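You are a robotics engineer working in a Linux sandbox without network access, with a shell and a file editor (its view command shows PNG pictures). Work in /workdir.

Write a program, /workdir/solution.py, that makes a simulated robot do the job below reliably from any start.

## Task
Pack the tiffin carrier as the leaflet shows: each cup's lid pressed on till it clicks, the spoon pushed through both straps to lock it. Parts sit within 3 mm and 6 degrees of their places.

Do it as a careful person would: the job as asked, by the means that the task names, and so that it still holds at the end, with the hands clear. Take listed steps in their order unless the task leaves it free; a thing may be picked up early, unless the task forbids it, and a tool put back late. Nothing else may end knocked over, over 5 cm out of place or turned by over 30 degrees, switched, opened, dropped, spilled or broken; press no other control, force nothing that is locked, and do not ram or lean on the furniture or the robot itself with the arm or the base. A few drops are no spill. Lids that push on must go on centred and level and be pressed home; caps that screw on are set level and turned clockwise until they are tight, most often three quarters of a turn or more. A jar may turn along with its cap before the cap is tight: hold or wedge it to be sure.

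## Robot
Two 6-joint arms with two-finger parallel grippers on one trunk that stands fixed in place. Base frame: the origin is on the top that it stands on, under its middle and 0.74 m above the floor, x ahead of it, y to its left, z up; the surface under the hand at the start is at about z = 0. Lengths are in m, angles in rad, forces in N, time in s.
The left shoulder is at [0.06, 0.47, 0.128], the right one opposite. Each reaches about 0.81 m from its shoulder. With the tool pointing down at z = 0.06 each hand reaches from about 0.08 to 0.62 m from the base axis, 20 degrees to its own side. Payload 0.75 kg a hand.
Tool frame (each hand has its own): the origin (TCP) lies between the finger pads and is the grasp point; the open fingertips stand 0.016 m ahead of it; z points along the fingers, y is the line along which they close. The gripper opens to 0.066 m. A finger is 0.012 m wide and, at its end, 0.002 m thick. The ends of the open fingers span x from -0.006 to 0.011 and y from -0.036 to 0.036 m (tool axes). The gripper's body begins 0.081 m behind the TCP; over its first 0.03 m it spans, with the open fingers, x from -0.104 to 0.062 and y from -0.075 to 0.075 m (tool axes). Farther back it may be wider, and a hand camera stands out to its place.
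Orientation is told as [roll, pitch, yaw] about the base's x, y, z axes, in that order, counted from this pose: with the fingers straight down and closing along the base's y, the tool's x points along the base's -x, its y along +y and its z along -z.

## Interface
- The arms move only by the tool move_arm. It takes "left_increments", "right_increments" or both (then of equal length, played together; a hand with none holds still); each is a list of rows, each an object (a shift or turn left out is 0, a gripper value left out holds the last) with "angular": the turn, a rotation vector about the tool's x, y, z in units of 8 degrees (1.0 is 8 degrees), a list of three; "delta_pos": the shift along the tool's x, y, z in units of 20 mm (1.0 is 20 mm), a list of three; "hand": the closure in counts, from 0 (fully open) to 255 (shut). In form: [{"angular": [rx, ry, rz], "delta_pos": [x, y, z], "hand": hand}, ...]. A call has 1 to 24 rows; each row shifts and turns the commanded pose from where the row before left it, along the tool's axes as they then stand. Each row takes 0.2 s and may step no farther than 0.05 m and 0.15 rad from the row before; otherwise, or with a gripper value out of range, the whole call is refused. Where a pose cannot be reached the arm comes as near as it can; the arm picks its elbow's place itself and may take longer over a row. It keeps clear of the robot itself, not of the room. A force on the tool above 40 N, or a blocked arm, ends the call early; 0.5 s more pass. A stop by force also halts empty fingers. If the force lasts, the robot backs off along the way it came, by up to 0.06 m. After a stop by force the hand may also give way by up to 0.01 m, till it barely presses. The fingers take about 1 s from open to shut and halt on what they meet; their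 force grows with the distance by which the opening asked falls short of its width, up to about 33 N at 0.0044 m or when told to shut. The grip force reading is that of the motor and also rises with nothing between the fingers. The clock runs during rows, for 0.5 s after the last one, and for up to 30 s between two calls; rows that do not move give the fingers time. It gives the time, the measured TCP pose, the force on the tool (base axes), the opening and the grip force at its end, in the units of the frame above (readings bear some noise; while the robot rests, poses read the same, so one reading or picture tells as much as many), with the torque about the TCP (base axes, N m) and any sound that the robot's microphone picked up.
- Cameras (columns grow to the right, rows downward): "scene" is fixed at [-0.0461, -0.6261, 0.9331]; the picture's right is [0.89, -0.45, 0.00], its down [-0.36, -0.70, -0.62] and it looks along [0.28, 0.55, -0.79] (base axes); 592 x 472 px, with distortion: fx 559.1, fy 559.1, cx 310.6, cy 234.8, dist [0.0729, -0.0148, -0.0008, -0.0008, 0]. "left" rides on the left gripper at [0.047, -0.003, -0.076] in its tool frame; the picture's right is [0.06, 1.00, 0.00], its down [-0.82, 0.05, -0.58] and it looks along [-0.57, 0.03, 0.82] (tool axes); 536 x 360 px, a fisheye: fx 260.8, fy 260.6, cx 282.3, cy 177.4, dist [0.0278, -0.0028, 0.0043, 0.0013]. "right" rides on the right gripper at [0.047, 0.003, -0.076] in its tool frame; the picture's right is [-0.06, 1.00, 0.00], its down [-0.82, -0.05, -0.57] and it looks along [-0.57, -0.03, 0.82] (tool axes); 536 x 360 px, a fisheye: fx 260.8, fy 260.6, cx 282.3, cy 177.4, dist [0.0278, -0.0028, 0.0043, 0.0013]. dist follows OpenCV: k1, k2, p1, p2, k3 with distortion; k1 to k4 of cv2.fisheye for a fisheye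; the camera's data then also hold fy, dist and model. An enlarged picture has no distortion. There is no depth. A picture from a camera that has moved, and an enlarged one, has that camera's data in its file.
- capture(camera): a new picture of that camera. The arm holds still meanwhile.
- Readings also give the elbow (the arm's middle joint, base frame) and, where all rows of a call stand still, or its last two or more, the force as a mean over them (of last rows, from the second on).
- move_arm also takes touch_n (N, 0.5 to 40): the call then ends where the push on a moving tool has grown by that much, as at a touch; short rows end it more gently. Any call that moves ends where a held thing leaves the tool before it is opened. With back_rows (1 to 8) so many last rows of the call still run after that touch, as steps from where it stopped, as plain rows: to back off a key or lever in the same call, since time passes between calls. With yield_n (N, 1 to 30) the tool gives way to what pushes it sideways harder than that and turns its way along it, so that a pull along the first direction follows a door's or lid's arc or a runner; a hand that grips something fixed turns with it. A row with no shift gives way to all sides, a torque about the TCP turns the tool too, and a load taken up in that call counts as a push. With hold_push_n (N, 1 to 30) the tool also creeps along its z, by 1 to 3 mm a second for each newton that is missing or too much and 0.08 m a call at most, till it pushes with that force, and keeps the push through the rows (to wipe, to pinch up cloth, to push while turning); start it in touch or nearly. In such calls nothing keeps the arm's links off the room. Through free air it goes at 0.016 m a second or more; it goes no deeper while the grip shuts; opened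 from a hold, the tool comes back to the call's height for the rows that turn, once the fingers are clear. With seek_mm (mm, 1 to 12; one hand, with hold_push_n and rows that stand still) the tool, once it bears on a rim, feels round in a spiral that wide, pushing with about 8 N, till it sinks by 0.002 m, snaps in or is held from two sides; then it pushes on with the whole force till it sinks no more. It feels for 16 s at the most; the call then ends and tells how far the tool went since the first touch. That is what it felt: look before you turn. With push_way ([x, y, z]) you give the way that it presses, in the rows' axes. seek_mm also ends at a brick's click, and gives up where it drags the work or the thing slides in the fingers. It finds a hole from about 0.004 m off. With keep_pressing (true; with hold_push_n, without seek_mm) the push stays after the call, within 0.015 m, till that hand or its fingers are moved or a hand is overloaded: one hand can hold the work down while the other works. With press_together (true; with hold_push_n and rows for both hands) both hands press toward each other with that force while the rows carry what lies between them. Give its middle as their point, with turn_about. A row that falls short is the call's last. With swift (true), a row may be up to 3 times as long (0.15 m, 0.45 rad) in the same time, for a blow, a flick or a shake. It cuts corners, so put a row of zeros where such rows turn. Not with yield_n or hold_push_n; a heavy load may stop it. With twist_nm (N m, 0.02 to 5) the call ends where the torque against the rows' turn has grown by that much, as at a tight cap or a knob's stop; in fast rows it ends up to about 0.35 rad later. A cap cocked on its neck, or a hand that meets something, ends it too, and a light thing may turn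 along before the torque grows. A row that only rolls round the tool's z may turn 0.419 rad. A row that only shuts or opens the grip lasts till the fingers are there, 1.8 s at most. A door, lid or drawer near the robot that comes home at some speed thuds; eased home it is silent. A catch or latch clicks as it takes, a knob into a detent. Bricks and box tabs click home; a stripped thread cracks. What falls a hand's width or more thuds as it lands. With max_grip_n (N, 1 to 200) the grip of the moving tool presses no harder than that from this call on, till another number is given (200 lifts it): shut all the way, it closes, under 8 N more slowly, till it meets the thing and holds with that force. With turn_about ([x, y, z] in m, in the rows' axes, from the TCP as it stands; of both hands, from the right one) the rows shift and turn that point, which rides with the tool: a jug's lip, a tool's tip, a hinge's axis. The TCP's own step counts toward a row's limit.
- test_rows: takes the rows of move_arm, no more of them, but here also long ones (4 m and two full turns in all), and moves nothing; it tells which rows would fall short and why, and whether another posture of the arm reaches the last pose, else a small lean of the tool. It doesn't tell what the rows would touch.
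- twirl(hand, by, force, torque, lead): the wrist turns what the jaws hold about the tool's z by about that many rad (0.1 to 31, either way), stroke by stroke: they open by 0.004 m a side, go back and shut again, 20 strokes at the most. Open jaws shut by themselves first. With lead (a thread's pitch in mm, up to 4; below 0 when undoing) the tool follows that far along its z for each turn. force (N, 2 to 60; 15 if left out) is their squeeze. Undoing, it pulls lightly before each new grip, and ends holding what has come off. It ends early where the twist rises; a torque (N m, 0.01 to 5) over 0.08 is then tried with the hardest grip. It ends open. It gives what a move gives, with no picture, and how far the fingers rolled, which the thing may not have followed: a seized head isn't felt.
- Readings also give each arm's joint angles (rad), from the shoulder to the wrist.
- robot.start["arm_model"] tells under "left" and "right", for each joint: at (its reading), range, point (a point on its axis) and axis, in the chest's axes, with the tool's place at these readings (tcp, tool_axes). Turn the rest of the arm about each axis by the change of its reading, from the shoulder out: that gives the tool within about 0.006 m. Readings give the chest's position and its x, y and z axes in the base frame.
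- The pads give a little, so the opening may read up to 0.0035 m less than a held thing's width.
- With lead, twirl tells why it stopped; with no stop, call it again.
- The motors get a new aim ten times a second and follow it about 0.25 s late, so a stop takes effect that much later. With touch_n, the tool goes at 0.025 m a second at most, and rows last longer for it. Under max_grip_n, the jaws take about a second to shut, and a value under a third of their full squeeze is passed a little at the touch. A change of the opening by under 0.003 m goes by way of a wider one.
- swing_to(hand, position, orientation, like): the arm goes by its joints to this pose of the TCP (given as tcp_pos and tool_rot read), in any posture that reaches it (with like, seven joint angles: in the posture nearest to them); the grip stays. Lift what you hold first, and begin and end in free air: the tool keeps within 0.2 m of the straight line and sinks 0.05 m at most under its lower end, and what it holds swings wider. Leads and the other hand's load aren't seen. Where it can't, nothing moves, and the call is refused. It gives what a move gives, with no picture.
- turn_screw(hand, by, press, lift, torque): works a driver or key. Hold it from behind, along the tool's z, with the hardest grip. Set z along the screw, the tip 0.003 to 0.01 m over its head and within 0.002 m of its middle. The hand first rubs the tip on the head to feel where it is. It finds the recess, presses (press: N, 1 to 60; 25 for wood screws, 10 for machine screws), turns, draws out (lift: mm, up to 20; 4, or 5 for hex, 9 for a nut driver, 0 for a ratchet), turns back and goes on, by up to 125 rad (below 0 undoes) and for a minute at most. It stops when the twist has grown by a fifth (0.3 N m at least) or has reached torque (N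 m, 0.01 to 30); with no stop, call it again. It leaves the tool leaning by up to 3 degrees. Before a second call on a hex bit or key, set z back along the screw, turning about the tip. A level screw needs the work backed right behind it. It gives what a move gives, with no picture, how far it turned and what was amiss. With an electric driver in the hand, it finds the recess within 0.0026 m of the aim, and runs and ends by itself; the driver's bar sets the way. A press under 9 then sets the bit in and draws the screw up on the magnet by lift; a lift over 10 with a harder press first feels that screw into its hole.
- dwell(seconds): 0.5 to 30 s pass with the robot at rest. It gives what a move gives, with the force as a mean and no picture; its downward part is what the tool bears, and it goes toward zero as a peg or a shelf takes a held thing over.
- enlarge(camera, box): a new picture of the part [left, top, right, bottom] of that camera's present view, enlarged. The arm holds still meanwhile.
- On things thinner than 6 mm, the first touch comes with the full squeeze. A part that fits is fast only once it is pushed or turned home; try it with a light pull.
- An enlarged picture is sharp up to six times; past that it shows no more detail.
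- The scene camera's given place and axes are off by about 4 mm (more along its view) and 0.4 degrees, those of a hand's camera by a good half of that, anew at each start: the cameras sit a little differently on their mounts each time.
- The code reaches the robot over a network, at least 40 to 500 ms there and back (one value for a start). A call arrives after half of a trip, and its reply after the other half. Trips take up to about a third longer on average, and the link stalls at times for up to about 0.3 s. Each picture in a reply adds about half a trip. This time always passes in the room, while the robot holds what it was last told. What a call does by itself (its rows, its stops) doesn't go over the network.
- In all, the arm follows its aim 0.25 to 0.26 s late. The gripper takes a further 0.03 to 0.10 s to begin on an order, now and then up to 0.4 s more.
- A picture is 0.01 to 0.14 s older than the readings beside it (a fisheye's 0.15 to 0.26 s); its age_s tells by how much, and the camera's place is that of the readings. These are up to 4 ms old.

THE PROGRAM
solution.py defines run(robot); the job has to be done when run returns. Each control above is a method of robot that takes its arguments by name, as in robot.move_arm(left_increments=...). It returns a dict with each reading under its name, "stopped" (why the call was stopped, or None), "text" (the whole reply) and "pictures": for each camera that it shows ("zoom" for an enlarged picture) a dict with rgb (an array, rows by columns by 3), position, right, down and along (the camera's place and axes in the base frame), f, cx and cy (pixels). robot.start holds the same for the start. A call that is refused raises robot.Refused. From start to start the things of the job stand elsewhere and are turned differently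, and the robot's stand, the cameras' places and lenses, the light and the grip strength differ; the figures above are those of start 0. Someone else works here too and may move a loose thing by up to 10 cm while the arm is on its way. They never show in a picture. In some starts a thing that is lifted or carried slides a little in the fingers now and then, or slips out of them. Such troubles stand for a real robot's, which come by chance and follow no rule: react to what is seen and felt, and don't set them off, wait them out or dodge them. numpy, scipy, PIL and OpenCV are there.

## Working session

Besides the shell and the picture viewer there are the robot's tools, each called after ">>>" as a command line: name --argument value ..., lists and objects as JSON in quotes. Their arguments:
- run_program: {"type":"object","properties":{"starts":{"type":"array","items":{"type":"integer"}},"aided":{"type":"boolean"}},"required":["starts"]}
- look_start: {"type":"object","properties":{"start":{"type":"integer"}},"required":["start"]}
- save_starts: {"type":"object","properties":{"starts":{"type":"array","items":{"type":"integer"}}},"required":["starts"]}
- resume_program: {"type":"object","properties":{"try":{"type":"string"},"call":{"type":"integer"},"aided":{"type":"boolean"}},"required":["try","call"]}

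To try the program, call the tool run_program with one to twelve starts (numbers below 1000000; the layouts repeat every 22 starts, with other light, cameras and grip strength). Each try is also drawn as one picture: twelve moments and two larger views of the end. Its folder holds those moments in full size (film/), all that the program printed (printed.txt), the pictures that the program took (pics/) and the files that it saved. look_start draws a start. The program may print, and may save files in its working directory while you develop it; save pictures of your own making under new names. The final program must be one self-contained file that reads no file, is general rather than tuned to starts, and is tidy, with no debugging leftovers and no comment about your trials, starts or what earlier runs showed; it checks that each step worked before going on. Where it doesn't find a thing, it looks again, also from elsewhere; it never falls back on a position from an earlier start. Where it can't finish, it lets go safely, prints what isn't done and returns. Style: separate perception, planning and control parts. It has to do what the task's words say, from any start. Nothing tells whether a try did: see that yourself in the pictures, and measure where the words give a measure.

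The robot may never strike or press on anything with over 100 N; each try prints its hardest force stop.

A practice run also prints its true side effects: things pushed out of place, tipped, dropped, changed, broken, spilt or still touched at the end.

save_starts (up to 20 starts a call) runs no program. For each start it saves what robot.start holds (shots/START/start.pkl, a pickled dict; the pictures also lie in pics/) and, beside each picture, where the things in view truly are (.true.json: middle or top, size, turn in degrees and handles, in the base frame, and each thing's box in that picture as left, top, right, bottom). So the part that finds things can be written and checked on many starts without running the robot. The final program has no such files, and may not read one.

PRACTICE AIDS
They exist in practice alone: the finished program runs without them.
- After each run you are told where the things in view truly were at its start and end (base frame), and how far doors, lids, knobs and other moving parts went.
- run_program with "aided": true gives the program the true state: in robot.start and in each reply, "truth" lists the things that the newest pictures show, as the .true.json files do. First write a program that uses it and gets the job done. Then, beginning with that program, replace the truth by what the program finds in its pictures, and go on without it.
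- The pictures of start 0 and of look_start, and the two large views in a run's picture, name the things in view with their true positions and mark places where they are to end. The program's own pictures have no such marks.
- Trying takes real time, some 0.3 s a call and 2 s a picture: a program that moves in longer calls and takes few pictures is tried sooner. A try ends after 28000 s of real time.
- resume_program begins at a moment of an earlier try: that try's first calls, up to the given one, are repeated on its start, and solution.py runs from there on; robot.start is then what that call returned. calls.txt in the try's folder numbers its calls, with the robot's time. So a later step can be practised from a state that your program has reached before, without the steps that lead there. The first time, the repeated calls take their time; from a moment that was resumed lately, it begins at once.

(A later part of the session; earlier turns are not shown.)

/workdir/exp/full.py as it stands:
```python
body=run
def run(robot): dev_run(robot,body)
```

```bash
cd /workdir; cat src/60*.py
```

```text
# ======================================================================================
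# Planning: grasps and seats
# ======================================================================================

FRAME_FLOOR, TIER_PITCH, TIER_FLOOR, LID_SEAT, STRAP_TOP, CUP_RADIUS = 5, 56, 6, 27, 203.3, 32.9
CUP_BEARINGS = 90 * DEG, 210 * DEG, 330 * DEG
HOVER = 70 * MM
FINE, FAIR = (1.2, 2.5), (2.2, 4)


class Grasp:
    """The tool's pose in a part's axes, the part's width there, and the openings to take it and let it go."""

    def __init__(self, tool, width, opening, release, cost=0, force=FULL_SQUEEZE):
        self.tool, self.width, self.opening, self.release = tool, width, opening, release
        self.cost, self.force = cost, force


def lookout(thing, tool):
    """From where the hand looks at a thing before it takes it there; a tier's lugs have to show."""
    return pose(HOVER * np.r_[-tool[:2, 2], 1]) @ tool @ pose([50 * MM * (thing.kind in TIERS), 0, 0])


def pinch(point, bearing, lean, roll):
    """The tool pose that closes along the bearing, its pads reaching down to the point."""
    rot = rot_z((bearing - 90) * DEG) @ rot_x(roll * DEG) @ rot_y(lean * DEG) @ TOOL_DOWN
    pad = np.multiply(point, MM) + UP * PAD_RADIUS * (abs(rot[2, 0]) + abs(rot[2, 2]))
    return pose(pad - rot @ PAD, rot)


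def both_ways(*angles):
    return [0] + [side * angle for angle in angles for side in (-1, 1)]


def grasps_for(thing):
    """Leaning and rolling cost something, and so does a poor view of the part from the hand's camera.

    Fingers that close on the spoon at a slant squeeze gently, lest it flips.
    """
    def family(point, bearings, leans, sizes, cost=0, roll=0, force=FULL_SQUEEZE):
        return [Grasp(pinch(point, bearing, lean, roll), *np.multiply(sizes, MM),
                      cost + abs(lean) / 15 * (1 + cost * bool(roll)), force)
                for bearing in bearings for lean in leans]

    steep = np.array(both_ways(15, 28, 38, 45, 50, 54))
    back, forth = steep[steep <= 0], steep[steep > 0]
    if thing.kind == "lid":
        options = family((0, 0, 9.8), [0], steep, (12.4, 30, 20))
    elif thing.kind in ROUND:
        options = (family((26, 0, 23.5), [0, 180], [0, -12, -24], (2.8, 16, 8))
                   + family((26, 0, 23.5), [0, 180], [12, 24], (2.8, 16, 8), 1)
                   + family((0, 0, 17), [0], back, (53.5, 66, 66), 0.3)
                   + family((0, 0, 17), [0], forth, (53.5, 66, 66), 2))
    elif thing.kind == "cover":
        options = [grasp for roll in both_ways(14)
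                   for grasp in family((0, 0, 37.5), [0], steep[:9], (8.1, 30, 24), abs(roll) / 5, roll)]
    elif thing.kind == "spoon":
        neck, sizes = (62, 0, -8), (13, 32, 28)
        options = [grasp for roll in both_ways(7, 12, 15, 17, 18.5, 20)
                   for bearing, leans, cost in ((-90, back, 0), (-90, forth, 8), (90, steep, 8))
                   for grasp in family(neck, [bearing], leans, sizes, cost + (roll / 5) ** 2, roll,
                                       10 if roll else FULL_SQUEEZE)]
    else:
        floor = 46 if thing.kind == "rice tier" else 39
        options = [grasp for angle in both_ways(15, 30) for grasp in
                   family(rot_z(angle * DEG) @ [0, 62.7, floor], [90 + angle, angle - 90],
                          both_ways(12, 24), (3.3, 18, 10), abs(angle) / 15)]
    return sorted(options, key=lambda grasp: grasp.cost)


def symmetries(thing):
    count = 24 if thing.kind in ROUND else 1 if thing.kind == "spoon" else 2
    return [pose(rot=rot_z(2 * np.pi * k / count)) for k in range(count)]


class Seat:
    """Where a part goes, on a base or on the table (None).

    Its way holds the part's poses from its place back to free air; the robot looks at each
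    of these stations, and has an aim for how near it comes (mm, across and along the way).
    If it snags, it feels for the opening along the tight direction. The part is pressed on
    with the forces in turn and has to end within the play. A part that clicks onto its base
    then goes on to another seat, and takes the base along.
    """

    LEEWAY = 4.5 * MM

    def __init__(self, base, place, stations, axis=UP, forces=(2,), play=(4, 4), tight=0 * UP, then=None):
        self.base, self.forces, self.play, self.then = base, forces, np.multiply(play, MM), then
        self.way = [place @ pose(np.multiply(offset, MM if np.ndim(offset) else axis * MM)) for offset in stations]
        self.aims, self.tight = list(stations.values()), tight

    def pose(self, station=0):
        return base_of(self.base) @ self.way[station]

    def poses(self):
        return [self.pose(station) for station in range(len(self.way))]

    def direction(self):
        return unit(self.pose(1)[:3, 3] - self.pose()[:3, 3])

    def nearest_turn(self, thing):
        """The turn that leaves the thing looking the same and best lines its axes up with the seat."""
        angle = yaw_of(inverse(thing.pose()) @ self.pose())
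        step = 2 * np.pi / len(symmetries(thing))
        return pose(rot=rot_z(angle if thing.kind in ROUND else step * round(angle / step)))

    def miss(self, thing, station=0):
        return deviation(thing.pose() @ self.nearest_turn(thing), self.pose(station), thing.shape.skin,
                         self.direction())

    def station_of(self, thing):
        """The station at which the thing is, or None if it is off the way."""
        misses = np.array([self.miss(thing, station) for station in range(len(self.way))])
        station = int(norm(misses).argmin())
        return station if (misses[station] < [8 * MM, 35 * MM]).all() else None

    def slant(self, thing):
        """How far the thing leans in the tight direction, as it does where its other side is caught."""
        return (inverse(self.pose()) @ thing.pose())[:2, 2] @ self.tight[:2]

    def holds(self, thing):
        centred = deviation(thing.pose(), self.pose(), [0 * UP], self.direction())[0] < 2.2 * MM
        return thing.bearer is self.base and not self.then and centred and (self.miss(thing) < self.play).all()


class Stroke(Seat):
    """The way on which the spoon's tail comes down beside a thing and sweeps it along an arc."""

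    LEEWAY = 10 * MM

    def __init__(self, thing, yaw, length, radius):
        def swept(share):
            return pivot @ pose(rot=rot_z(-share * length / radius)) @ pose(-AHEAD * radius * MM)

        pivot = pose(levelled(thing.pose(), 0)[:3, 3], rot_z(yaw)) @ pose(AHEAD * radius * MM)
        offsets = [(0, -behind * np.sign(length), up) for behind, up in ((20, 0), (28, 0), (30, 0), (42, 0), (42, 55))]
        super().__init__(None, pose(UP * 14 * MM, rot_y(-8 * DEG)) @ pose(AHEAD * 80 * MM),
                         dict.fromkeys(offsets, (3, 5)), forces=())
        self.way = [swept(share) @ place for share, place in zip((1, 2 / 3, 1 / 3, 0, 0), self.way)]
        self.track = [swept(share) for share in np.linspace(0, 1, 8)]


def tier_seat(frame, level):
    """A tier slips in between the straps from the side; then its lugs go down over their tips."""
    height = FRAME_FLOOR + level * TIER_PITCH
    top = STRAP_TOP - height
    between = [top - depth for depth in (125, 67, 48, 35) if top - depth > 14]
    stations = {0: FINE, **dict.fromkeys([7, *between, top - 24, (0, 28, top - 20), (0, 28, top + 10)], FAIR)}
    return Seat(frame, pose(UP * height * MM), stations, forces=(3,), tight=AHEAD)


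def cover_seat(frame):
    stations = {0: FAIR, 7: FAIR, 16: FAIR, 27: FINE, 40: FAIR}
    return Seat(frame, pose(UP * (FRAME_FLOOR + 3 * TIER_PITCH) * MM), stations, forces=(3,), tight=AHEAD)


def cup_place(bearing):
    return pose(rot_z(bearing) @ [CUP_RADIUS, 0, TIER_FLOOR] * MM)


def cup_seat(dish, bearing):
    return Seat(dish, cup_place(bearing), {0: FINE, 6: FINE, 20: FAIR, 37: FAIR, 68: FAIR})


def lid_seat(cup, dish, bearing):
    """A lid keeps off the dish's rim on its way down. Once it is on, the cup is set right by it."""
    closed = Seat(dish, raised(cup_place(bearing), LID_SEAT * MM), {0: FINE, 5: FINE, 37: FAIR, 68: FAIR})
    inward = {tuple(rot_z(bearing) @ offset): FAIR for offset in ((-4, 0, 17), (-5, 0, 40))}
    return Seat(cup, pose(UP * LID_SEAT * MM), {0: (2.2, 4.5), 8: FINE, **inward}, forces=(4, 7, 11, 15),
                then=closed)


def spoon_seat(frame, side):
    """The blade passes the middle of the first slot and dips a little toward the cover."""
    line = pose(rot=rot_z(side)) @ pose([67.5 * MM, 0, 184.7 * MM], rot_y(-0.6 * DEG))
    guided = 3, 4
    stations = {0: (3.5, 0.9), 8: guided, 20: guided, 30: FAIR, 45: FAIR, 90: guided, 135: guided, 153: guided,
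                163: FINE, 185: FAIR}
    return Seat(frame, line @ pose([-39.2 * MM, 0, 0]), stations, axis=AHEAD, forces=(), play=(7, 2.2),
                tight=UP)


def table_seat(thing, x, y, yaw):
    lying = pose(UP * 7.5 * MM, rot_y(-1.35 * DEG)) if thing.kind == "spoon" else pose()
    return Seat(None, pose([x, y, 0], rot_z(yaw)) @ lying, {0: (4, 4), 8: (4, 4), 45: (4, 4)})


# ======================================================================================
# Planning: clearance, transfers and paths
# ======================================================================================

Transfer = namedtuple("Transfer", "cost limb grasp turn seat")
TOO_COSTLY, RELAY_COST = 44, 3
FREE_AIR, SAFE_HEIGHT, MOST_TILT = 0.02, 0.31, 8 * DEG


def gap_between(movers, obstacles, limit):
    """The least distance between two lists of placed shapes, or the limit if that is less."""
    centres = np.array([carry(place, shape.centre) for shape, place in obstacles])
    radii = np.array([shape.radius for shape, _ in obstacles])
    for shape, place in movers:
        for k in np.flatnonzero(norm(centres - carry(place, shape.centre)) < radii + shape.radius + limit):
            other, where = obstacles[k]
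            relative = inverse(where) @ place
            limit = other.gap_to(carry(relative, shape.skin), limit)
            limit = shape.gap_to(carry(inverse(relative), other.skin), limit)
            if limit <= 0:
                return 0
    return limit


def height_of(movers):
    return min((shape.skin @ place[2, :3]).min() + place[2, 3] for shape, place in movers)


def digging(tool, opening):
    """How far the fingers would reach into the table."""
    return max(0, -height_of(fingers_at(tool, opening)))


def gap_to_base(limb, palm):
    """The robot by itself keeps the palm well clear of the arm's base."""
    return gap_between([palm], [limb.base()], 80 * MM) - 40 * MM


def strain(joints):
    """What a posture costs: more near the joints' limits and with the arm stretched."""
    room = np.minimum(joints - JOINT_LOW, JOINT_HIGH - joints).min()
    if room < 0.03 or joints[2] < 0.48 or joints[4] < 0.2:
        return np.inf
    return (2 * max(0, 1 - room / 0.25) ** 2 + 8 * max(0, 1.15 - joints[2]) ** 2 + 40 * max(0, 0.62 - joints[2])
            + 4 * max(0, 0.6 - joints[4]) + 0.04 * joints[5] ** 2)


def straight(limb, start, goal, step=4 * MM):
    """The joint path on which the tool goes straight from one pose to another."""
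    delta = difference(goal, start)
    count = int(max(norm(delta[:3]) / step, norm(delta[3:]) / 0.05)) + 1
    return [limb.solve(nudged(start, delta * (k + 1) / count)) for k in range(count)]


class Planner:
    """Chooses arms, grasps, spots and paths in the world as it is known."""

    def __init__(self, world):
        self.world = world

    def obstacles(self, *movers):
        things = [thing for thing in self.world.things if not any(map(thing.goes_with, movers))]
        return self.world.fixtures() + [(thing.shape, thing.pose()) for thing in things]

    def overhang(self, points):
        """How far points lie beyond the part of the table on which the job's things were seen."""
        planes = self.world.ground.equations
        return max(0, (points[:, :2] @ planes[:, :2].T + planes[:, 2]).max())

    def crowding(self, limb, tools, opening, obstacles):
        """What it costs that the arm passes near things at these poses."""
        gap = 15 * MM
        for tool in tools:
            upper, fore, palm, *fingers = limb.shapes(limb.solve(tool), opening)
            gap = min(height_of([fore, palm]), gap_between([fore, palm], obstacles, 2 * gap)) / 2
            gap = gap_between([upper, *fingers], obstacles, min(gap, gap_to_base(limb, palm)))
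            if gap < 1.2 * MM:
                return np.inf
        return (9 * MM / gap - 0.6 + 0.5 * digging(tools[0], opening) / MM
                + 12 * self.overhang(carry(tools[0], PALM.skin[::12])))

    def stances(self, thing, places, taking):
        """A function of limb and grasp: the cost and the thing's turn that suit these places best."""
        obstacles, turns = self.obstacles(thing), symmetries(thing)

        @lru_cache(maxsize=None)
        def stance(limb, grasp):
            ways = [[place @ turn @ grasp.tool for place in places] for turn in turns]
            if taking:
                ways = [[tool, raised(tool, 25 * MM), lookout(thing, tool)] for tool, *_ in ways]
            strains = [max(strain(limb.true_joints(tool) - limb.errors[:6]) for tool in (way[0], way[-1]))
                       for way in ways]
            best = TOO_COSTLY, None
            for k in np.argsort(strains):
                if strains[k] < best[0] - 0.2:
                    opening = grasp.opening if taking else grasp.release
                    cost = strains[k] + self.crowding(limb, ways[k], opening, obstacles)
                    best = (cost, turns[k]) if cost < best[0] else best
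            return best
        return stance

    def cheapest(self, grasps, taking, putting, seat, bound):
        best = Transfer(bound, None, None, None, seat)
        for grasp, limb in itertools.product(grasps, self.world.limbs.values()):
            if grasp.cost < best.cost and grasp.cost + taking(limb, grasp)[0] < best.cost:
                cost = grasp.cost + taking(limb, grasp)[0] + putting(limb, grasp)[0]
                if cost < best.cost:
                    best = Transfer(cost, limb, grasp, taking(limb, grasp)[1], seat)
        return best

    def transfer(self, thing, seat, grasps):
        """The best way to bring a thing to a seat, or else to a spot from which that is easier."""
        taking = self.stances(thing, [thing.pose()], True)
        putting = self.stances(thing, seat.poses(), False)
        best = self.cheapest(grasps, taking, putting, seat, TOO_COSTLY)
        for count, spot in enumerate(self.spots(thing)[:60] if best.cost > RELAY_COST + 3 else []):
            if count >= 8 and best.limb and thing.kind in ROUND:
                break
            resting = self.stances(thing, spot.poses(), True)
            first = self.cheapest(grasps, taking, resting, spot, best.cost - RELAY_COST)
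            second = self.cheapest(grasps, resting, putting, seat, best.cost - RELAY_COST - first.cost)
            if first.limb and second.limb:
                best = first._replace(cost=first.cost + second.cost + RELAY_COST)
        return best

    def effort(self, thing, places, taking=False, bound=TOO_COSTLY):
        """What it costs at the least to take a thing at these places, or to lead it along them."""
        stance = self.stances(thing, places, taking)
        return self.cheapest(grasps_for(thing), stance, lambda *_: (0, None), None, bound).cost

    def stroke(self, spoon, thing):
        """The best stroke that brings a thing well within reach."""
        obstacles = self.obstacles(thing, spoon)
        best = TOO_COSTLY, None
        yaws, lengths = np.radians(both_ways(*range(10, 80, 10))) + np.pi, both_ways(80, 130, 180, 230)[1:]
        for yaw, length, radius in itertools.product(yaws, lengths, (250, 1000)):
            stroke = Stroke(thing, yaw, length, radius)
            movers = [(spoon.shape, place) for place in stroke.poses()] + [(thing.shape, p) for p in stroke.track]
            if gap_between(movers, obstacles, FREE_AIR) > FREE_AIR / 2:
                beyond = pose(1.025 * stroke.track[-1][:3, 3])
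                cost = abs(length) / 100 + self.effort(thing, [beyond], True, best[0])
                cost += self.effort(spoon, stroke.poses(), False, best[0] - cost + 1)
                best = (cost, stroke) if cost < best[0] else best
        if best[1] is None:
            raise Unfinished(f"the {thing.kind} is out of reach")
        return best[1]

    def turn_for(self, thing, grasp, seat):
        """The turn at which a thing best goes to a seat as it sits in the hand, or None."""
        actual = Grasp(inverse(thing.local), grasp.width, grasp.opening, grasp.release)
        return self.stances(thing, seat.poses(), False)(thing.bearer, actual)[1]

    def has_room(self, thing, grasp, seat):
        """Whether the hand can go all the way to a seat with the thing turned as it is."""
        limb, tools = thing.bearer, [place @ inverse(thing.local) for place in seat.poses()]
        return np.isfinite(sum(strain(limb.solve(tool)) for tool in tools)
                           + self.crowding(limb, tools, grasp.release, self.obstacles(thing)))

    def spots(self, thing):
        """Seats on free parts of the table; roomy ones near to both arms come first."""
        obstacles, options = self.obstacles(thing), []
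        yaws = np.arange(0, 2 * np.pi / len(symmetries(thing)) - DEG, 30 * DEG)
        for x, y, yaw in itertools.product(np.arange(0.1, 0.56, 0.04), np.arange(-0.32, 0.6, 0.04), yaws):
            seat = table_seat(thing, x, y, yaw)
            if self.overhang(carry(seat.pose(), thing.shape.skin[::6])) == 0:
                gap = gap_between([(thing.shape, seat.pose())], obstacles, 3 * FREE_AIR)
                if gap > FREE_AIR:
                    reach = max(norm(limb.shoulder[:2, 3] - [x, y]) for limb in self.world.limbs.values())
                    options.append((reach - 2 * gap, seat))
        return [seat for _, seat in sorted(options, key=lambda option: option[0])]

    def gauge(self, limb, opening=None):
        """A function of the joints: the gap between the limb with its load and all else."""
        others = [link for other in self.world.limbs.values() if other is not limb for link in other.shapes()]
        obstacles = self.obstacles(limb) + others
        carried = [(t.shape, inverse(limb.pose()) @ t.pose()) for t in self.world.things if t.goes_with(limb)]

        def gap(joints, floor=0):
            links = limb.shapes(joints, opening)
            load = [(shape, links[2][1] @ local) for shape, local in carried]
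            least = min(height_of(links[1:] + load) - floor, gap_to_base(limb, links[2]),
                        gap_between(links[2:3] + load, links[:1], 2 * FREE_AIR))
            return min(gap_between(links[1:] + load, obstacles, least), 3 * gap_between(links[:1], obstacles, 0.01))
        return gap

    def rise(self, limb):
        """How far the tool has to go straight up to be in free air, or as free as it can get."""
        gap, gaps = self.gauge(limb), []
        for height in np.arange(13) * FREE_AIR:
            joints = limb.solve(raised(limb.pose(), height))
            if gaps and (gaps[-1] > 1.1 * FREE_AIR or np.isinf(strain(joints))):
                break
            gaps.append(gap(joints))
        return np.argmax(gaps) * FREE_AIR

    def descent(self, limb):
        """How far the tool can go straight down until it or its load meets something."""
        gap = self.gauge(limb)
        return next((depth for depth in np.arange(0, 0.4, 2 * MM)
                     if gap(limb.solve(raised(limb.pose(), -depth))) <= 0), 0)

    def route(self, limb, goal, lowest):
        """Joint paths up and across to where a straight way leads on to the goal; a load stays upright."""
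        held, gap = self.world.held_by(limb), self.gauge(limb)
        if self.overhang(np.array([limb.pose()[:3, 3], goal[:3, 3]])) > 0.08:
            lowest = SAFE_HEIGHT

        def upright(joints):
            if held is None or held.kind in ("lid", "spoon"):
                return joints
            place = limb.pose(joints) @ held.local
            excess = 1 - MOST_TILT / max(MOST_TILT, tilt_of(place))
            return limb.solve(nudged(place, excess * difference(levelled(place), place)) @ inverse(held.local))

        def via(tool, height, radius):
            """The tool drawn up and in as far as that is easy; for the rest the whole arm tips back."""
            outward = (tool[:3, 3] - limb.shoulder[:3, 3]) * [1, 1, 0]
            shift = UP * max(0, max(lowest, height) - tool[2, 3]) - unit(outward) * max(0, norm(outward) - radius)
            for share in np.linspace(1, 0, 11):
                joints = limb.solve(pose(share * shift) @ tool)
                if strain(joints) < 4:
                    break
            return joints - np.eye(6)[1] * min(0.5, (1 - share) * shift[2] / norm(outward))

        def across(first, last):
            length = norm(limb.pose(last)[:3, 3] - limb.pose(first)[:3, 3])
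            count = int(abs(last - first).max() / 0.05 + length / 0.025)
            return [upright(first + (last - first) * (k + 1) / (count + 1)) for k in range(count)] + [last]

        needs = [min(FREE_AIR, 0.7 * gap(end)) for end in (limb.joints, limb.solve(goal))]
        best = -0.6 * FREE_AIR, None
        for radius, height in itertools.product((1, 0.5, 0.4, 0.28), (0.1, 0.15, 0.2, 0.25, 0.28, 0.31, 0.34)):
            first, last = via(limb.pose(), height, radius), via(goal, height, radius)
            legs = [straight(limb, limb.pose(), limb.pose(first), 0.015), across(first, last),
                    straight(limb, limb.pose(last), goal, 0.015)]
            path = np.concatenate(legs)
            if (path < JOINT_LOW).any() or (path > JOINT_HIGH).any() or abs(np.diff(path, axis=0)).max() > 0.6:
                continue
            spare = 0
            for leg, need, floor in ((legs[1], FREE_AIR, 55 * MM), (legs[0], needs[0], 0), (legs[2], needs[1], 0)):
                for joints in leg:
                    if spare > best[0] and need > 0:
                        spare = min(spare, (gap(joints, floor) / need - 1) * FREE_AIR)
            best = (spare, legs[:2]) if spare > best[0] else best
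            if spare == 0:
                break
        if best[1] is None:
            raise Setback("there is no free way for the arm")
        return best[1]
```

```bash
cd /workdir; cat src/50*.py
```

```text
# ======================================================================================
# Perception: finding things whose place is not known
#
# A thing's level edges at a few heights are swept over the picture's edges as seen from
# above. Each peak is then tested by its colour and by a fit of the whole outline.
# ======================================================================================

Sighting = namedtuple("Sighting", "score kind place fit")
TABLE = np.array([[-0.15, -0.7], [0.95, 1.0]])
RIMS = {"frame": [9.3, 5.2], "rice tier": [62], "empty tier": [62], "pickle cup": [32],
        "chutney cup": [32], "lid": [8.8], "cover": [9], "spoon": [0], "leaflet": [0, 260], "rack": [39, 190]}
SWEPT_YAWS = {"spoon": np.arange(0, 360, 4) * DEG, "leaflet": np.arange(-40, 40, 1) * DEG,
              "rack": np.arange(-40, 40, 1.5) * DEG}
IN_GLARE = {"rice tier": "empty tier", "pickle cup": "lid", "chutney cup": "lid"}
LUGGED = ("frame", "cover", *TIERS)
LUG_TURNS = [pose(rot=rot_z(yaw * DEG)) for yaw in (*range(0, 90, 2), *range(-90, 0, 2))]
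FACES = {"rice tier": (45, 55), "empty tier": (45, 55), "pickle cup": (25, 24), "chutney cup": (25, 24),
         "lid": (22, 9), "cover": (55, 9), "frame": (55, 5)}


def peaks(scores, distance, count):
    """The columns and rows of the highest local maxima."""
    highest = cv2.dilate(scores, np.ones((2 * distance + 1,) * 2))
    rows, columns = np.nonzero((scores >= highest) & (scores > 0.08))
    return np.c_[columns, rows][np.argsort(-scores[rows, columns])[:count]]


def disc(radius, height, least=0.0):
    """Points spread evenly over a level disc, or over its outer part."""
    share = np.linspace(least, 1, 90) ** 0.5
    angles = 2.4 * np.arange(90)
    return np.c_[radius * share * np.cos(angles), radius * share * np.sin(angles), 0 * share + height] * MM


class Search:
    """Looks for the missing things in one picture."""

    def __init__(self, eyes, picture):
        self.eyes, self.world, self.picture = eyes, eyes.world, picture
        self.camera = self.world.cameras[picture.camera].pose()

    def run(self, floor=0):
        """Takes in the best sightings first; each of them then hides the edges that it explains."""
        world, readings = self.world, []
        sightings = [self.sighting(kind, place) for kind in sorted({thing.kind for thing in world.missing})
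                     for place in self.candidates(kind, floor) if self.has_colour(kind, place)]
        for _, kind, place, _ in sorted((s for s in sightings if s.score > 0), key=lambda s: -s.score):
            wanted = [thing for thing in world.missing if thing.kind == kind]
            rivals = self.rivals(kind, place)
            again = wanted and all(t.kind == IN_GLARE.get(kind) for t in rivals) and self.verify(kind, place, rivals)
            if again and again.score > 0:
                world.missing += rivals
                thing = min(wanted, key=lambda t: norm(t.pose()[:3, 3] - place[:3, 3]))
                height, tilt = (6, 2) if kind == "spoon" else (0.1, 0.05)
                world.find(thing, place, spread(200, height, tilt, 1 if kind in ROUND else 30))
                readings.append(self.eyes.reading(again.fit, thing))
        if readings:
            world.update(*stacked(readings))

    def pixels(self, points):
        return self.picture.lens.project(carry(inverse(self.camera), points))

    def from_above(self, height):
        """The picture's edge points, with normals and weights, as if they all lay at this height."""
        picture, eye = self.picture, self.camera[:3, 3]
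        rays = [picture.lens.rays(spots) @ self.camera[:3, :3].T
                for spots in (picture.spots, picture.spots + picture.normals[:, ::-1] * [1, -1])]
        spots, ahead = (eye[:2] + ray[:, :2] * (height - eye[2]) / np.minimum(ray[:, 2:], -1e-3) for ray in rays)
        return spots, unit(ahead - spots)[:, ::-1] * [1, -1], picture.weights

    def candidates(self, kind, floor):
        shape, yaws = SHAPES[kind], SWEPT_YAWS.get(kind, [0])
        floor += 12 * MM * (kind == "spoon")
        cell = 3.5 * MM if kind in SWEPT_YAWS else max(1.6 * MM, shape.high[1] / 30)
        solids = [s for s in shape.solids if s.drawn and (kind in SWEPT_YAWS or isinstance(s, Tube))]
        samples = np.concatenate([solid.edges(3 * cell) for solid in solids])
        layers = [(EdgeMap(*self.from_above(floor + height * MM), *TABLE, cell),
                   samples[(abs(samples[:, 0, 2] - height * MM) < 1.5 * MM) & (abs(samples[:, 1, 2]) < 0.1)])
                  for height in RIMS[kind]]
        best = best_yaw = 0
        for yaw in yaws:
            turned = [(edges, rim[::1 + len(rim) // 70] @ rot_z(yaw).T) for edges, rim in layers]
            scores = np.mean([edges.sweep(rim[:, 0, :2], np.cross(rim[:, 1], UP)) for edges, rim in turned], axis=0)
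            best, best_yaw = np.maximum(best, scores), np.where(scores > best, yaw, best_yaw)
        return [pose([*(TABLE[0] + cell * np.array([u, v])), floor], rot_z(best_yaw[v, u]))
                for u, v in peaks(best, 4, 8 if kind in SWEPT_YAWS else 60 if kind in ROUND else 16)]

    def colour(self, points):
        """Redness, yellowness and brightness, as logarithms; glare leaves only a part in full colour."""
        points = unscreened(points[:, None], self.picture, self.camera, self.eyes.screens(self.picture))[:, 0]
        if len(points) < 10:
            return np.full(3, np.nan)
        red, green, blue = sample(self.picture.rgb, self.pixels(points)).T + 4
        return np.log([*np.percentile([red / green, green / blue], 90, axis=1), np.median(red + green + blue)])

    def has_colour(self, kind, place):
        if kind not in FACES:
            return True
        red, yellow, bright = self.colour(carry(place, disc(*FACES[kind])))
        if kind == "pickle cup":
            return red > 0.2
        if kind == "chutney cup":
            return red < 0 and yellow > 0.32
        if kind == "rice tier":
            return 0 < red < 0.45 and yellow > 0.34
        grey = abs(red) < 0.17 and yellow < 0.3
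        return grey and (kind != "lid" or bright > self.colour(carry(place, disc(55, 0, 0.5)))[2] + 0.15)

    def rivals(self, kind, place):
        """The known things that leave no room for this one."""
        core = carry(place, SHAPES[kind].centre + 0.8 * (SHAPES[kind].skin - SHAPES[kind].centre))
        return [thing for thing in self.world.known()
                if thing.bearer is None and thing.shape.gap_to(carry(inverse(thing.pose()), core), MM) <= 0]

    def sighting(self, kind, place):
        """The best score and place among the yaws at which the lugs or straps are best borne out."""
        if kind not in LUGGED:
            return self.verify(kind, place)
        scores = self.lug_scores(kind, place, [])
        tops = np.flatnonzero((scores >= np.roll(scores, 1)) & (scores >= np.roll(scores, -1)))
        return max((self.verify(kind, place @ LUG_TURNS[k]) for k in tops[np.argsort(-scores[tops])[:3]]),
                   key=lambda sighting: sighting.score)

    def lug_scores(self, kind, place, screens):
        """How well the picture bears out the lugs or straps at each of the turns."""
        picture, shape = self.picture, SHAPES[kind]
        fittings = [solid for solid in shape.solids if isinstance(solid, Hull)]
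        pixel = norm(carry(place, shape.centre) - self.camera[:3, 3]) / picture.lens.focal[0]
        centre, reach = self.pixels(carry(place, shape.centre)), 1.6 * shape.radius / pixel
        edges = EdgeMap(picture.spots, picture.normals, picture.weights, centre - reach, centre + reach,
                        max(1, (2.5 if kind == "frame" else 1.2) * MM / pixel))

        def support(option):
            eye = carry(inverse(option), self.camera[:3, 3])
            samples = unscreened(placed(shape.outline(eye, 3 * MM, False, fittings), option),
                                 picture, self.camera, screens)
            spots, ahead = (self.pixels(samples[:, 0] + samples[:, 1] * d) for d in (0, MM))
            return (edges.support(spots, (ahead - spots)[:, ::-1] * [1, -1]) - 0.05).sum()

        return np.array([support(place @ turn) for turn in LUG_TURNS])

    def verify(self, kind, place, rivals=()):
        """How well the picture bears out a thing there (above zero if it does), with the fitted place."""
        screens = self.eyes.screens(self.picture, rivals, 2 * MM)
        samples, share = visible_outline(SHAPES[kind], place, self.picture, self.camera, screens)
        if len(samples) < 16 or share < 0.4:
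            return Sighting(-1, kind, place, None)
        fit = Fit(self.picture, self.camera, samples, place[:3, 3], spread(3, 0.1, 0.5, 2))
        telling = fit.hits[carry(inverse(place), samples[:, 0])[:, 0] > (41 * MM if kind == "spoon" else -1)]
        quality = min(fit.quality, 1.2 * telling.sum() / max(20, len(telling)))
        score = quality - (0.43 if kind == "rack" else 0.55) - 0.2 * (1 - share)
        return Sighting(score, kind, nudged(place, fit.delta * [1, 1, 0, 0, 0, 1]), fit)
```

```bash
cd /workdir; cat src/10*.py; cat tools/show.sh tools/sub.py tools/build.sh
```

```text
# ======================================================================================
# Models: shapes (given in mm, kept in m)
#
# An edge sample is four vectors: its point, its tangent and the normals of the two
# faces that meet there.
# ======================================================================================

class Hull:
    """A convex solid. Only the edges of drawn solids are looked for in pictures."""

    def __init__(self, corners, drawn=True):
        corners = np.array(corners, float) * MM
        hull = ConvexHull(corners)
        self.drawn = drawn
        self.planes = np.unique(hull.equations.round(7), axis=0)
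        normals = hull.equations[:, :3]
        self.ridges = np.array([
            [*corners[np.delete(hull.simplices[i], k)], normals[i], normals[j]]
            for i, neighbours in enumerate(hull.neighbors) for k, j in enumerate(neighbours)
            if j > i and normals[i] @ normals[j] < 0.9999])

    def distance(self, points):
        return (points @ self.planes[:, :3].T + self.planes[:, 3]).max(axis=1)

    def hides(self, eye, points, margin):
        outside = self.planes[:, :3] @ eye + self.planes[:, 3] - margin
        rate = (points - eye) @ self.planes[:, :3].T + 1e-15
        crossing = -outside / rate
        enter = np.where(rate < 0, crossing, 0).max(axis=1, initial=0)
        leave = np.where(rate > 0, crossing, 1).min(axis=1, initial=1)
        return enter < leave

    def edges(self, step, eye=None):
        counts = np.maximum(1, norm(self.ridges[:, 1] - self.ridges[:, 0]) // step).astype(int)
        samples = np.repeat(self.ridges, counts, axis=0)
        share = np.concatenate([(np.arange(n) + 0.5) / n for n in counts])
        along = samples[:, 1] - samples[:, 0]
        samples[:, 0] += along * share[:, None]
        samples[:, 1] = unit(along)
        return samples


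class Tube:
    """An upright ring or disc; its outside may taper to another radius at the foot."""

    def __init__(self, inner, outer, low, high, foot=None, drawn=True):
        self.inner, self.outer, self.low, self.high = np.array([inner, outer, low, high]) * MM
        self.foot = self.outer if foot is None else foot * MM
        self.drawn = drawn

    def radius_at(self, height):
        return np.interp(height, [self.low, self.high], [self.foot, self.outer])

    def distance(self, points):
        radius, height = np.hypot(points[:, 0], points[:, 1]), points[:, 2]
        across = radius - self.radius_at(height)
        if self.inner:
            across = np.maximum(across, self.inner - radius)
        along = np.maximum(self.low - height, height - self.high)
        return np.where((across > 0) & (along > 0), np.hypot(across, along),
                        np.maximum(across, along))

    def hides(self, eye, points, margin):
        rays = points - eye + 1e-15
        ends = (np.array([[self.low - margin], [self.high + margin]]) - eye[2]) / rays[:, 2]
        enter, leave = np.clip(np.sort(ends, axis=0), 0, 1)
        nearest = np.clip(-rays[:, :2] @ eye[:2] / norm(rays[:, :2]) ** 2, enter, leave)
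        spots = eye + rays * np.array([enter, nearest, leave])[..., None]
        radii = norm(spots[..., :2])
        meets = (enter < leave) & (radii < self.radius_at(spots[..., 2]) + margin).any(axis=0)
        return meets & (radii.max(axis=0) > self.inner - margin) if self.inner else meets

    def edges(self, step, eye=None):
        circles = [(self.outer, self.high, 1, 1), (self.foot, self.low, -1, 1)]
        if self.inner:
            circles.append((self.inner, self.high, 1, -1))
        samples = []
        for radius, height, facing, outward in circles:
            angles = np.linspace(0, 2 * np.pi, int(2 * np.pi * radius / step) + 4, endpoint=False)
            radial = np.c_[np.cos(angles), np.sin(angles), 0 * angles]
            samples.append(np.stack([radial * radius + UP * height, np.cross(UP, radial),
                                     0 * radial + UP * facing, radial * outward], axis=1))
        if eye is not None and norm(eye[:2]) > self.outer:
            for side in (-1, 1):
                bearing = np.arctan2(eye[1], eye[0]) + side * np.arccos(self.outer / norm(eye[:2]))
                radial, tangent, _ = rot_z(bearing).T
                flank = unit(radial * (self.outer - self.foot) + UP * (self.high - self.low))
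                samples += [[[radial * self.radius_at(z) + UP * z, flank,
                              unit(radial + tangent), unit(radial - tangent)]]
                            for z in np.arange(self.low + step, self.high - step, step)]
        return np.concatenate(samples)


class Shape:
    """A rigid union of solids."""

    def __init__(self, *solids):
        self.solids = solids
        self.skin = np.concatenate([solid.edges(4 * MM)[:, 0] for solid in solids])
        self.low, self.high = self.skin.min(axis=0) - 2 * MM, self.skin.max(axis=0) + 2 * MM
        self.centre = (self.low + self.high) / 2
        self.radius = norm(self.skin - self.centre).max() + 2 * MM

    def gap_to(self, points, limit):
        """The least distance to these points, or the limit if that is less."""
        near = points[((points > self.low - limit) & (points < self.high + limit)).all(axis=1)]
        if not len(near):
            return limit
        return min(limit, *(solid.distance(near).min() for solid in self.solids))

    def hides(self, eye, points, margin):
        """Which points the shape, grown by the margin, hides from the eye."""
        hidden = np.zeros(len(points), bool)
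        near = norm(np.cross(unit(points - eye), self.centre - eye)) < self.radius + margin
        if near.any():
            for solid in self.solids:
                if solid.distance(eye[None])[0] > margin + 2 * MM:
                    hidden[near] |= solid.hides(eye, points[near], margin)
        return hidden

    def outline(self, eye, step, creases, solids=None):
        """The edge samples that the eye sees; sharp edges inside the contour are optional."""
        samples = np.concatenate([s.edges(step, eye) for s in solids or self.solids if s.drawn])
        to_eye = unit(eye - samples[:, 0])
        facing = np.einsum("nij,nj->ni", samples[:, 2:], to_eye) > 0
        seen = facing[:, 0] != facing[:, 1]
        if creases:
            seen |= facing.all(axis=1) & ((samples[:, 2] * samples[:, 3]).sum(axis=1) < 0.5)
        samples = samples[seen & (abs((samples[:, 1] * to_eye).sum(axis=1)) < 0.98)]
        return samples[~self.hides(eye, samples[:, 0], -0.3 * MM)]


def box(xs, ys, zs, drawn=True):
    return Hull(list(itertools.product(xs, ys, zs)), drawn)


def ring(radius):
    return [(radius * np.cos(a), radius * np.sin(a)) for a in np.arange(10) * np.pi / 5]


def lugs(zs):
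    return [box((sx * 62, sx * 74), (sy * 12, sy * 15), zs) for sx in (-1, 1) for sy in (-1, 1)]


def strap(side):
    xs = (side * 66, side * 69)
    profile = [(11, 3), (11, 193.5), (4, 203.3)]
    slot = box(xs, (-6.8, 6.8), (181, 187.3))
    return Hull([(x, sy * y, z) for x in xs for y, z in profile for sy in (-1, 1)]), slot


def tier(*filling):
    return Shape(Tube(61.5, 63.9, 6.2, 62), Tube(0, 61.5, 0, 6, foot=58, drawn=False),
                 *lugs((40.5, 52.3)), *filling)


def cover():
    bar = Hull([(u, y, 46 + v) for u, v in ring(3.5) for y in (-35, 35)])
    legs = [Hull([(u, y + v, z) for u, v in ring(3.5) for z in (9, 40)]) for y in (-38.3, 38.3)]
    rails = [box((-50, 50), (side * 6.7, side * 9.2), (8, 10.7)) for side in (-1, 1)]
    return Shape(Tube(0, 64, 7.3, 9), Tube(0, 60, 0, 7.3, drawn=False), bar, *legs, *rails,
                 *lugs((8, 19)))


def spoon():
    def blade(*stations):
        return Hull([(x, side * y, z) for x, y in stations for side in (-1, 1) for z in (-0.6, 0.6)])
    sections = (1, 0.6), (0.99, -0.4), (0.7, -3.4), (0.25, -5.6)
    bowl = Hull([(96.3 + 23.4 * size * np.cos(a), 16 * size * np.sin(a), z)
                 for a in np.arange(28) * np.pi / 14 for size, z in sections])
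    return Shape(blade((-119, 1.8), (-110, 5), (41, 5)), blade((41, 8.6), (75, 5.2)), bowl)


def rack():
    """It holds four upright rods that belong to another job."""
    rods = [Hull([(u, y + v, z) for u, v in ring(6) for z in (35, 190)] + [(0, y, 204)]) for y in (-53, 0, 53, 106)]
    return Shape(box((-26, 26), (-132.5, 132.5), (0, 39)), box((-4, 4), (-110, -102), (0, 85), False), *rods)


CUP = Shape(Tube(24.8, 27.3, 2, 32, foot=24.4), Tube(0, 24.2, 0, 21.6, drawn=False))
SPOON_REST = Shape(box((-95, 45), (-14, 14), (0, 4)), box((-93, -83), (-13.5, 13.5), (3, 15)),
                   box((31, 41), (-13.5, 13.5), (3, 15)))
SHAPES = {
    "frame": Shape(Tube(0, 68.8, 0, 5.2), Tube(61.5, 64.5, 5, 9.3), *strap(1), *strap(-1)),
    "rice tier": tier(Tube(0, 61.5, 3, 47, drawn=False)),
    "empty tier": tier(),
    "pickle cup": CUP,
    "chutney cup": CUP,
    "lid": Shape(Tube(0, 26.8, 4.8, 8.8), Tube(0, 24.5, 0, 5, drawn=False), Tube(0, 6.1, 8.5, 20.4)),
    "cover": cover(),
    "spoon": spoon(),
    "rack": rack(),
    "leaflet": Shape(Hull([(x + thick, y, z) for x, z in ((0, 0), (148, 260)) for y in (-208, 208)
                           for thick in (0, 2)]), box((0, 189), (-208, 208), (0, 1))),
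}
TIERS = ("rice tier", "empty tier")
ROUND = ("pickle cup", "chutney cup", "lid")
KIT = {"frame": 1, "rice tier": 1, "empty tier": 2, "pickle cup": 3, "chutney cup": 3, "lid": 6,
       "cover": 1, "spoon": 1, "leaflet": 1, "rack": 1}
WEIGHTS = {"rice tier": 2.0, "empty tier": 1.0, "pickle cup": 0.3, "chutney cup": 0.3, "lid": 0.1,
           "cover": 0.7, "spoon": 0.3}


#!/bin/bash
# show.sh RUN from to [pattern to drop]
awk -v a=$2 -v b=$3 '$1>=a && $1<=b' /workdir/runs/$1/dev.txt | grep -v "None \['stops so far: [0-9]*'\]\|${4:-   fit }" | sed 's/ dq \[[^]]*\]//; s/  */ /g' | cut -c1-${W:-160}
def sub(f,a,b):
    import glob; f=glob.glob('/workdir/src/%s*'%f)[0] if len(f)==2 else f
    s=open(f).read(); assert s.count(a)==1,(f,s.count(a),a); open(f,'w').write(s.replace(a,b))
#!/bin/bash
# build.sh final | build.sh [experiment.py]
cd /workdir
if [ "$1" = final ]; then cat src/*.py > solution.py; else cat src/*.py tools/dev.py ${1:-exp/full.py} > solution.py; fi
python3 -m py_compile solution.py && wc -l solution.py
```

```bash
cd /workdir; grep -n 'SETBACK\|== plan' runs/024_start111/dev.txt | head -60 | cut -c1-200; cat exp/r11.py
```

```text
9: 21    39 == plan rice tier at [107. 143.] by left cost 0.9/0.0 w 3 lean -0 cpu 0
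80: 81   124 == plan empty tier at [400. 245.] by left cost 0.8/0.0 w 3 lean 0 cpu 0
89: 88   139 ** SETBACK its lugs are elsewhere than they seemed
90: 88   139 == plan empty tier at [399. 245.] by left cost 0.8/0.0 w 3 lean 0 cpu 0
151:140   214 == plan pickle cup at [288. -85.] by right cost 6.0/1.3 w 54 lean -15 cpu 2
269:226   341 ** SETBACK it does not go in
368:297   422 ** SETBACK it does not go in
466:367   502 ** SETBACK it does not go in
496:398   542 == plan pickle cup at [178. -81.] by left cost 3.5/0.8 w 3 lean -12 cpu 1
549:440   614 == plan pickle cup at [428. -63.] by right cost 6.0/0.0 w 3 lean -0 RELAY [220. -80.] cpu 6
584:478   689 == plan pickle cup at [219. -79.] by left cost 2.9/1.6 w 3 lean -24 cpu 1
644:520   759 == plan pickle cup at [ 658. -285.] by right cost 3.6/1.6 w 3 lean -24 cpu 0
710:563   834 == plan lid at [140.  20.] by left cost 1.2/0.0 w 12 lean -0 cpu 0
786:609   910 == plan lid at [ 254. -240.] by right cost 5.0/2.5 w 12 lean 38 cpu 1
858:655   989 == plan lid at [ 152. -222.] by right cost 3.9/1.0 w 12 lean -15 cpu 1
935:700  1058 == plan empty tier at [647. 408.] by left cost 1.1/0.8 w 3 lean -12 cpu 0
1006:752  1138 == plan chutney cup at [246. 126.] by left cost 3.8/2.6 w 3 lean 24 cpu 1
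1060:793  1209 == plan chutney cup at [531.  19.] by left cost 2.3/1.6 w 3 lean -24 cpu 0
1122:833  1269 == plan chutney cup at [ 449. -163.] by right cost 5.4/1.6 w 3 lean -24 cpu 1
1189:875  1338 == plan lid at [ 417. -270.] by right cost 3.0/1.9 w 12 lean 28 cpu 0
1261:915  1398 == plan lid at [ 331. -289.] by right cost 3.4/1.0 w 12 lean -15 cpu 0
1338:961  1467 == plan lid at [ 223. -366.] by right cost 2.9/1.9 w 12 lean 28 cpu 0
1399:1001  1529 == plan cover at [180. 326.] by left cost 1.5/1.0 w 8 lean 15 cpu 0
1449:1043  1598 == plan spoon at [ 515. -244.] by right cost 4.6/0.0 w 13 lean -0 RELAY [140.  -0.] cpu 3
1483:1082  1674 == plan spoon at [139.  -2.] by left cost 1.5/0.0 w 13 lean 1 cpu 0
exec(open('/workdir/tools/replay.py').read())
import io,contextlib
name=sys.argv[1]
load(name); out=[]
def v(s,r,b,*a):
    pass
def pre(s,*a):
    if s.picture.camera=='left': return
    res=[]; racks=[t for t in s.world.things if t.kind=='rack']
    for place in s.candidates('rack',0):
        screens=s.eyes.screens(s.picture,racks,2*MM); sm,share=visible_outline(SHAPES['rack'],place,s.picture,s.camera,screens)
        if share<.4 or len(sm)<16: continue
        qs=[Fit(s.picture,s.camera,sm,place[:3,3],d) for d in (spread(3,.1,.5,2),spread(3,6,2,2))]
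        s.world.missing+=racks; col=s.colour(carry(place,disc(22,39.5))); [s.world.missing.remove(t) for t in racks]
        res.append((qs[1].quality-.2*(1-share),qs[0].quality-.2*(1-share),(nudged(place,qs[1].delta)[:2,3]*1e3).round().astype(int).tolist(),col[:2].round(2).tolist()))
    res.sort(reverse=True)
    out.append(s.picture.camera[0]+' '+' '.join('%.2f(%.2f)%s%s'%r for r in res[:2] if r[0]>.27).replace(', ',','))
_r=Search.run
def rr(s,*a): pre(s); return _r(s,*a)
Search.run=rr
with contextlib.redirect_stdout(io.StringIO()): K=play(name,24)
print(name[9:],'|'.join(out[:3]))
```

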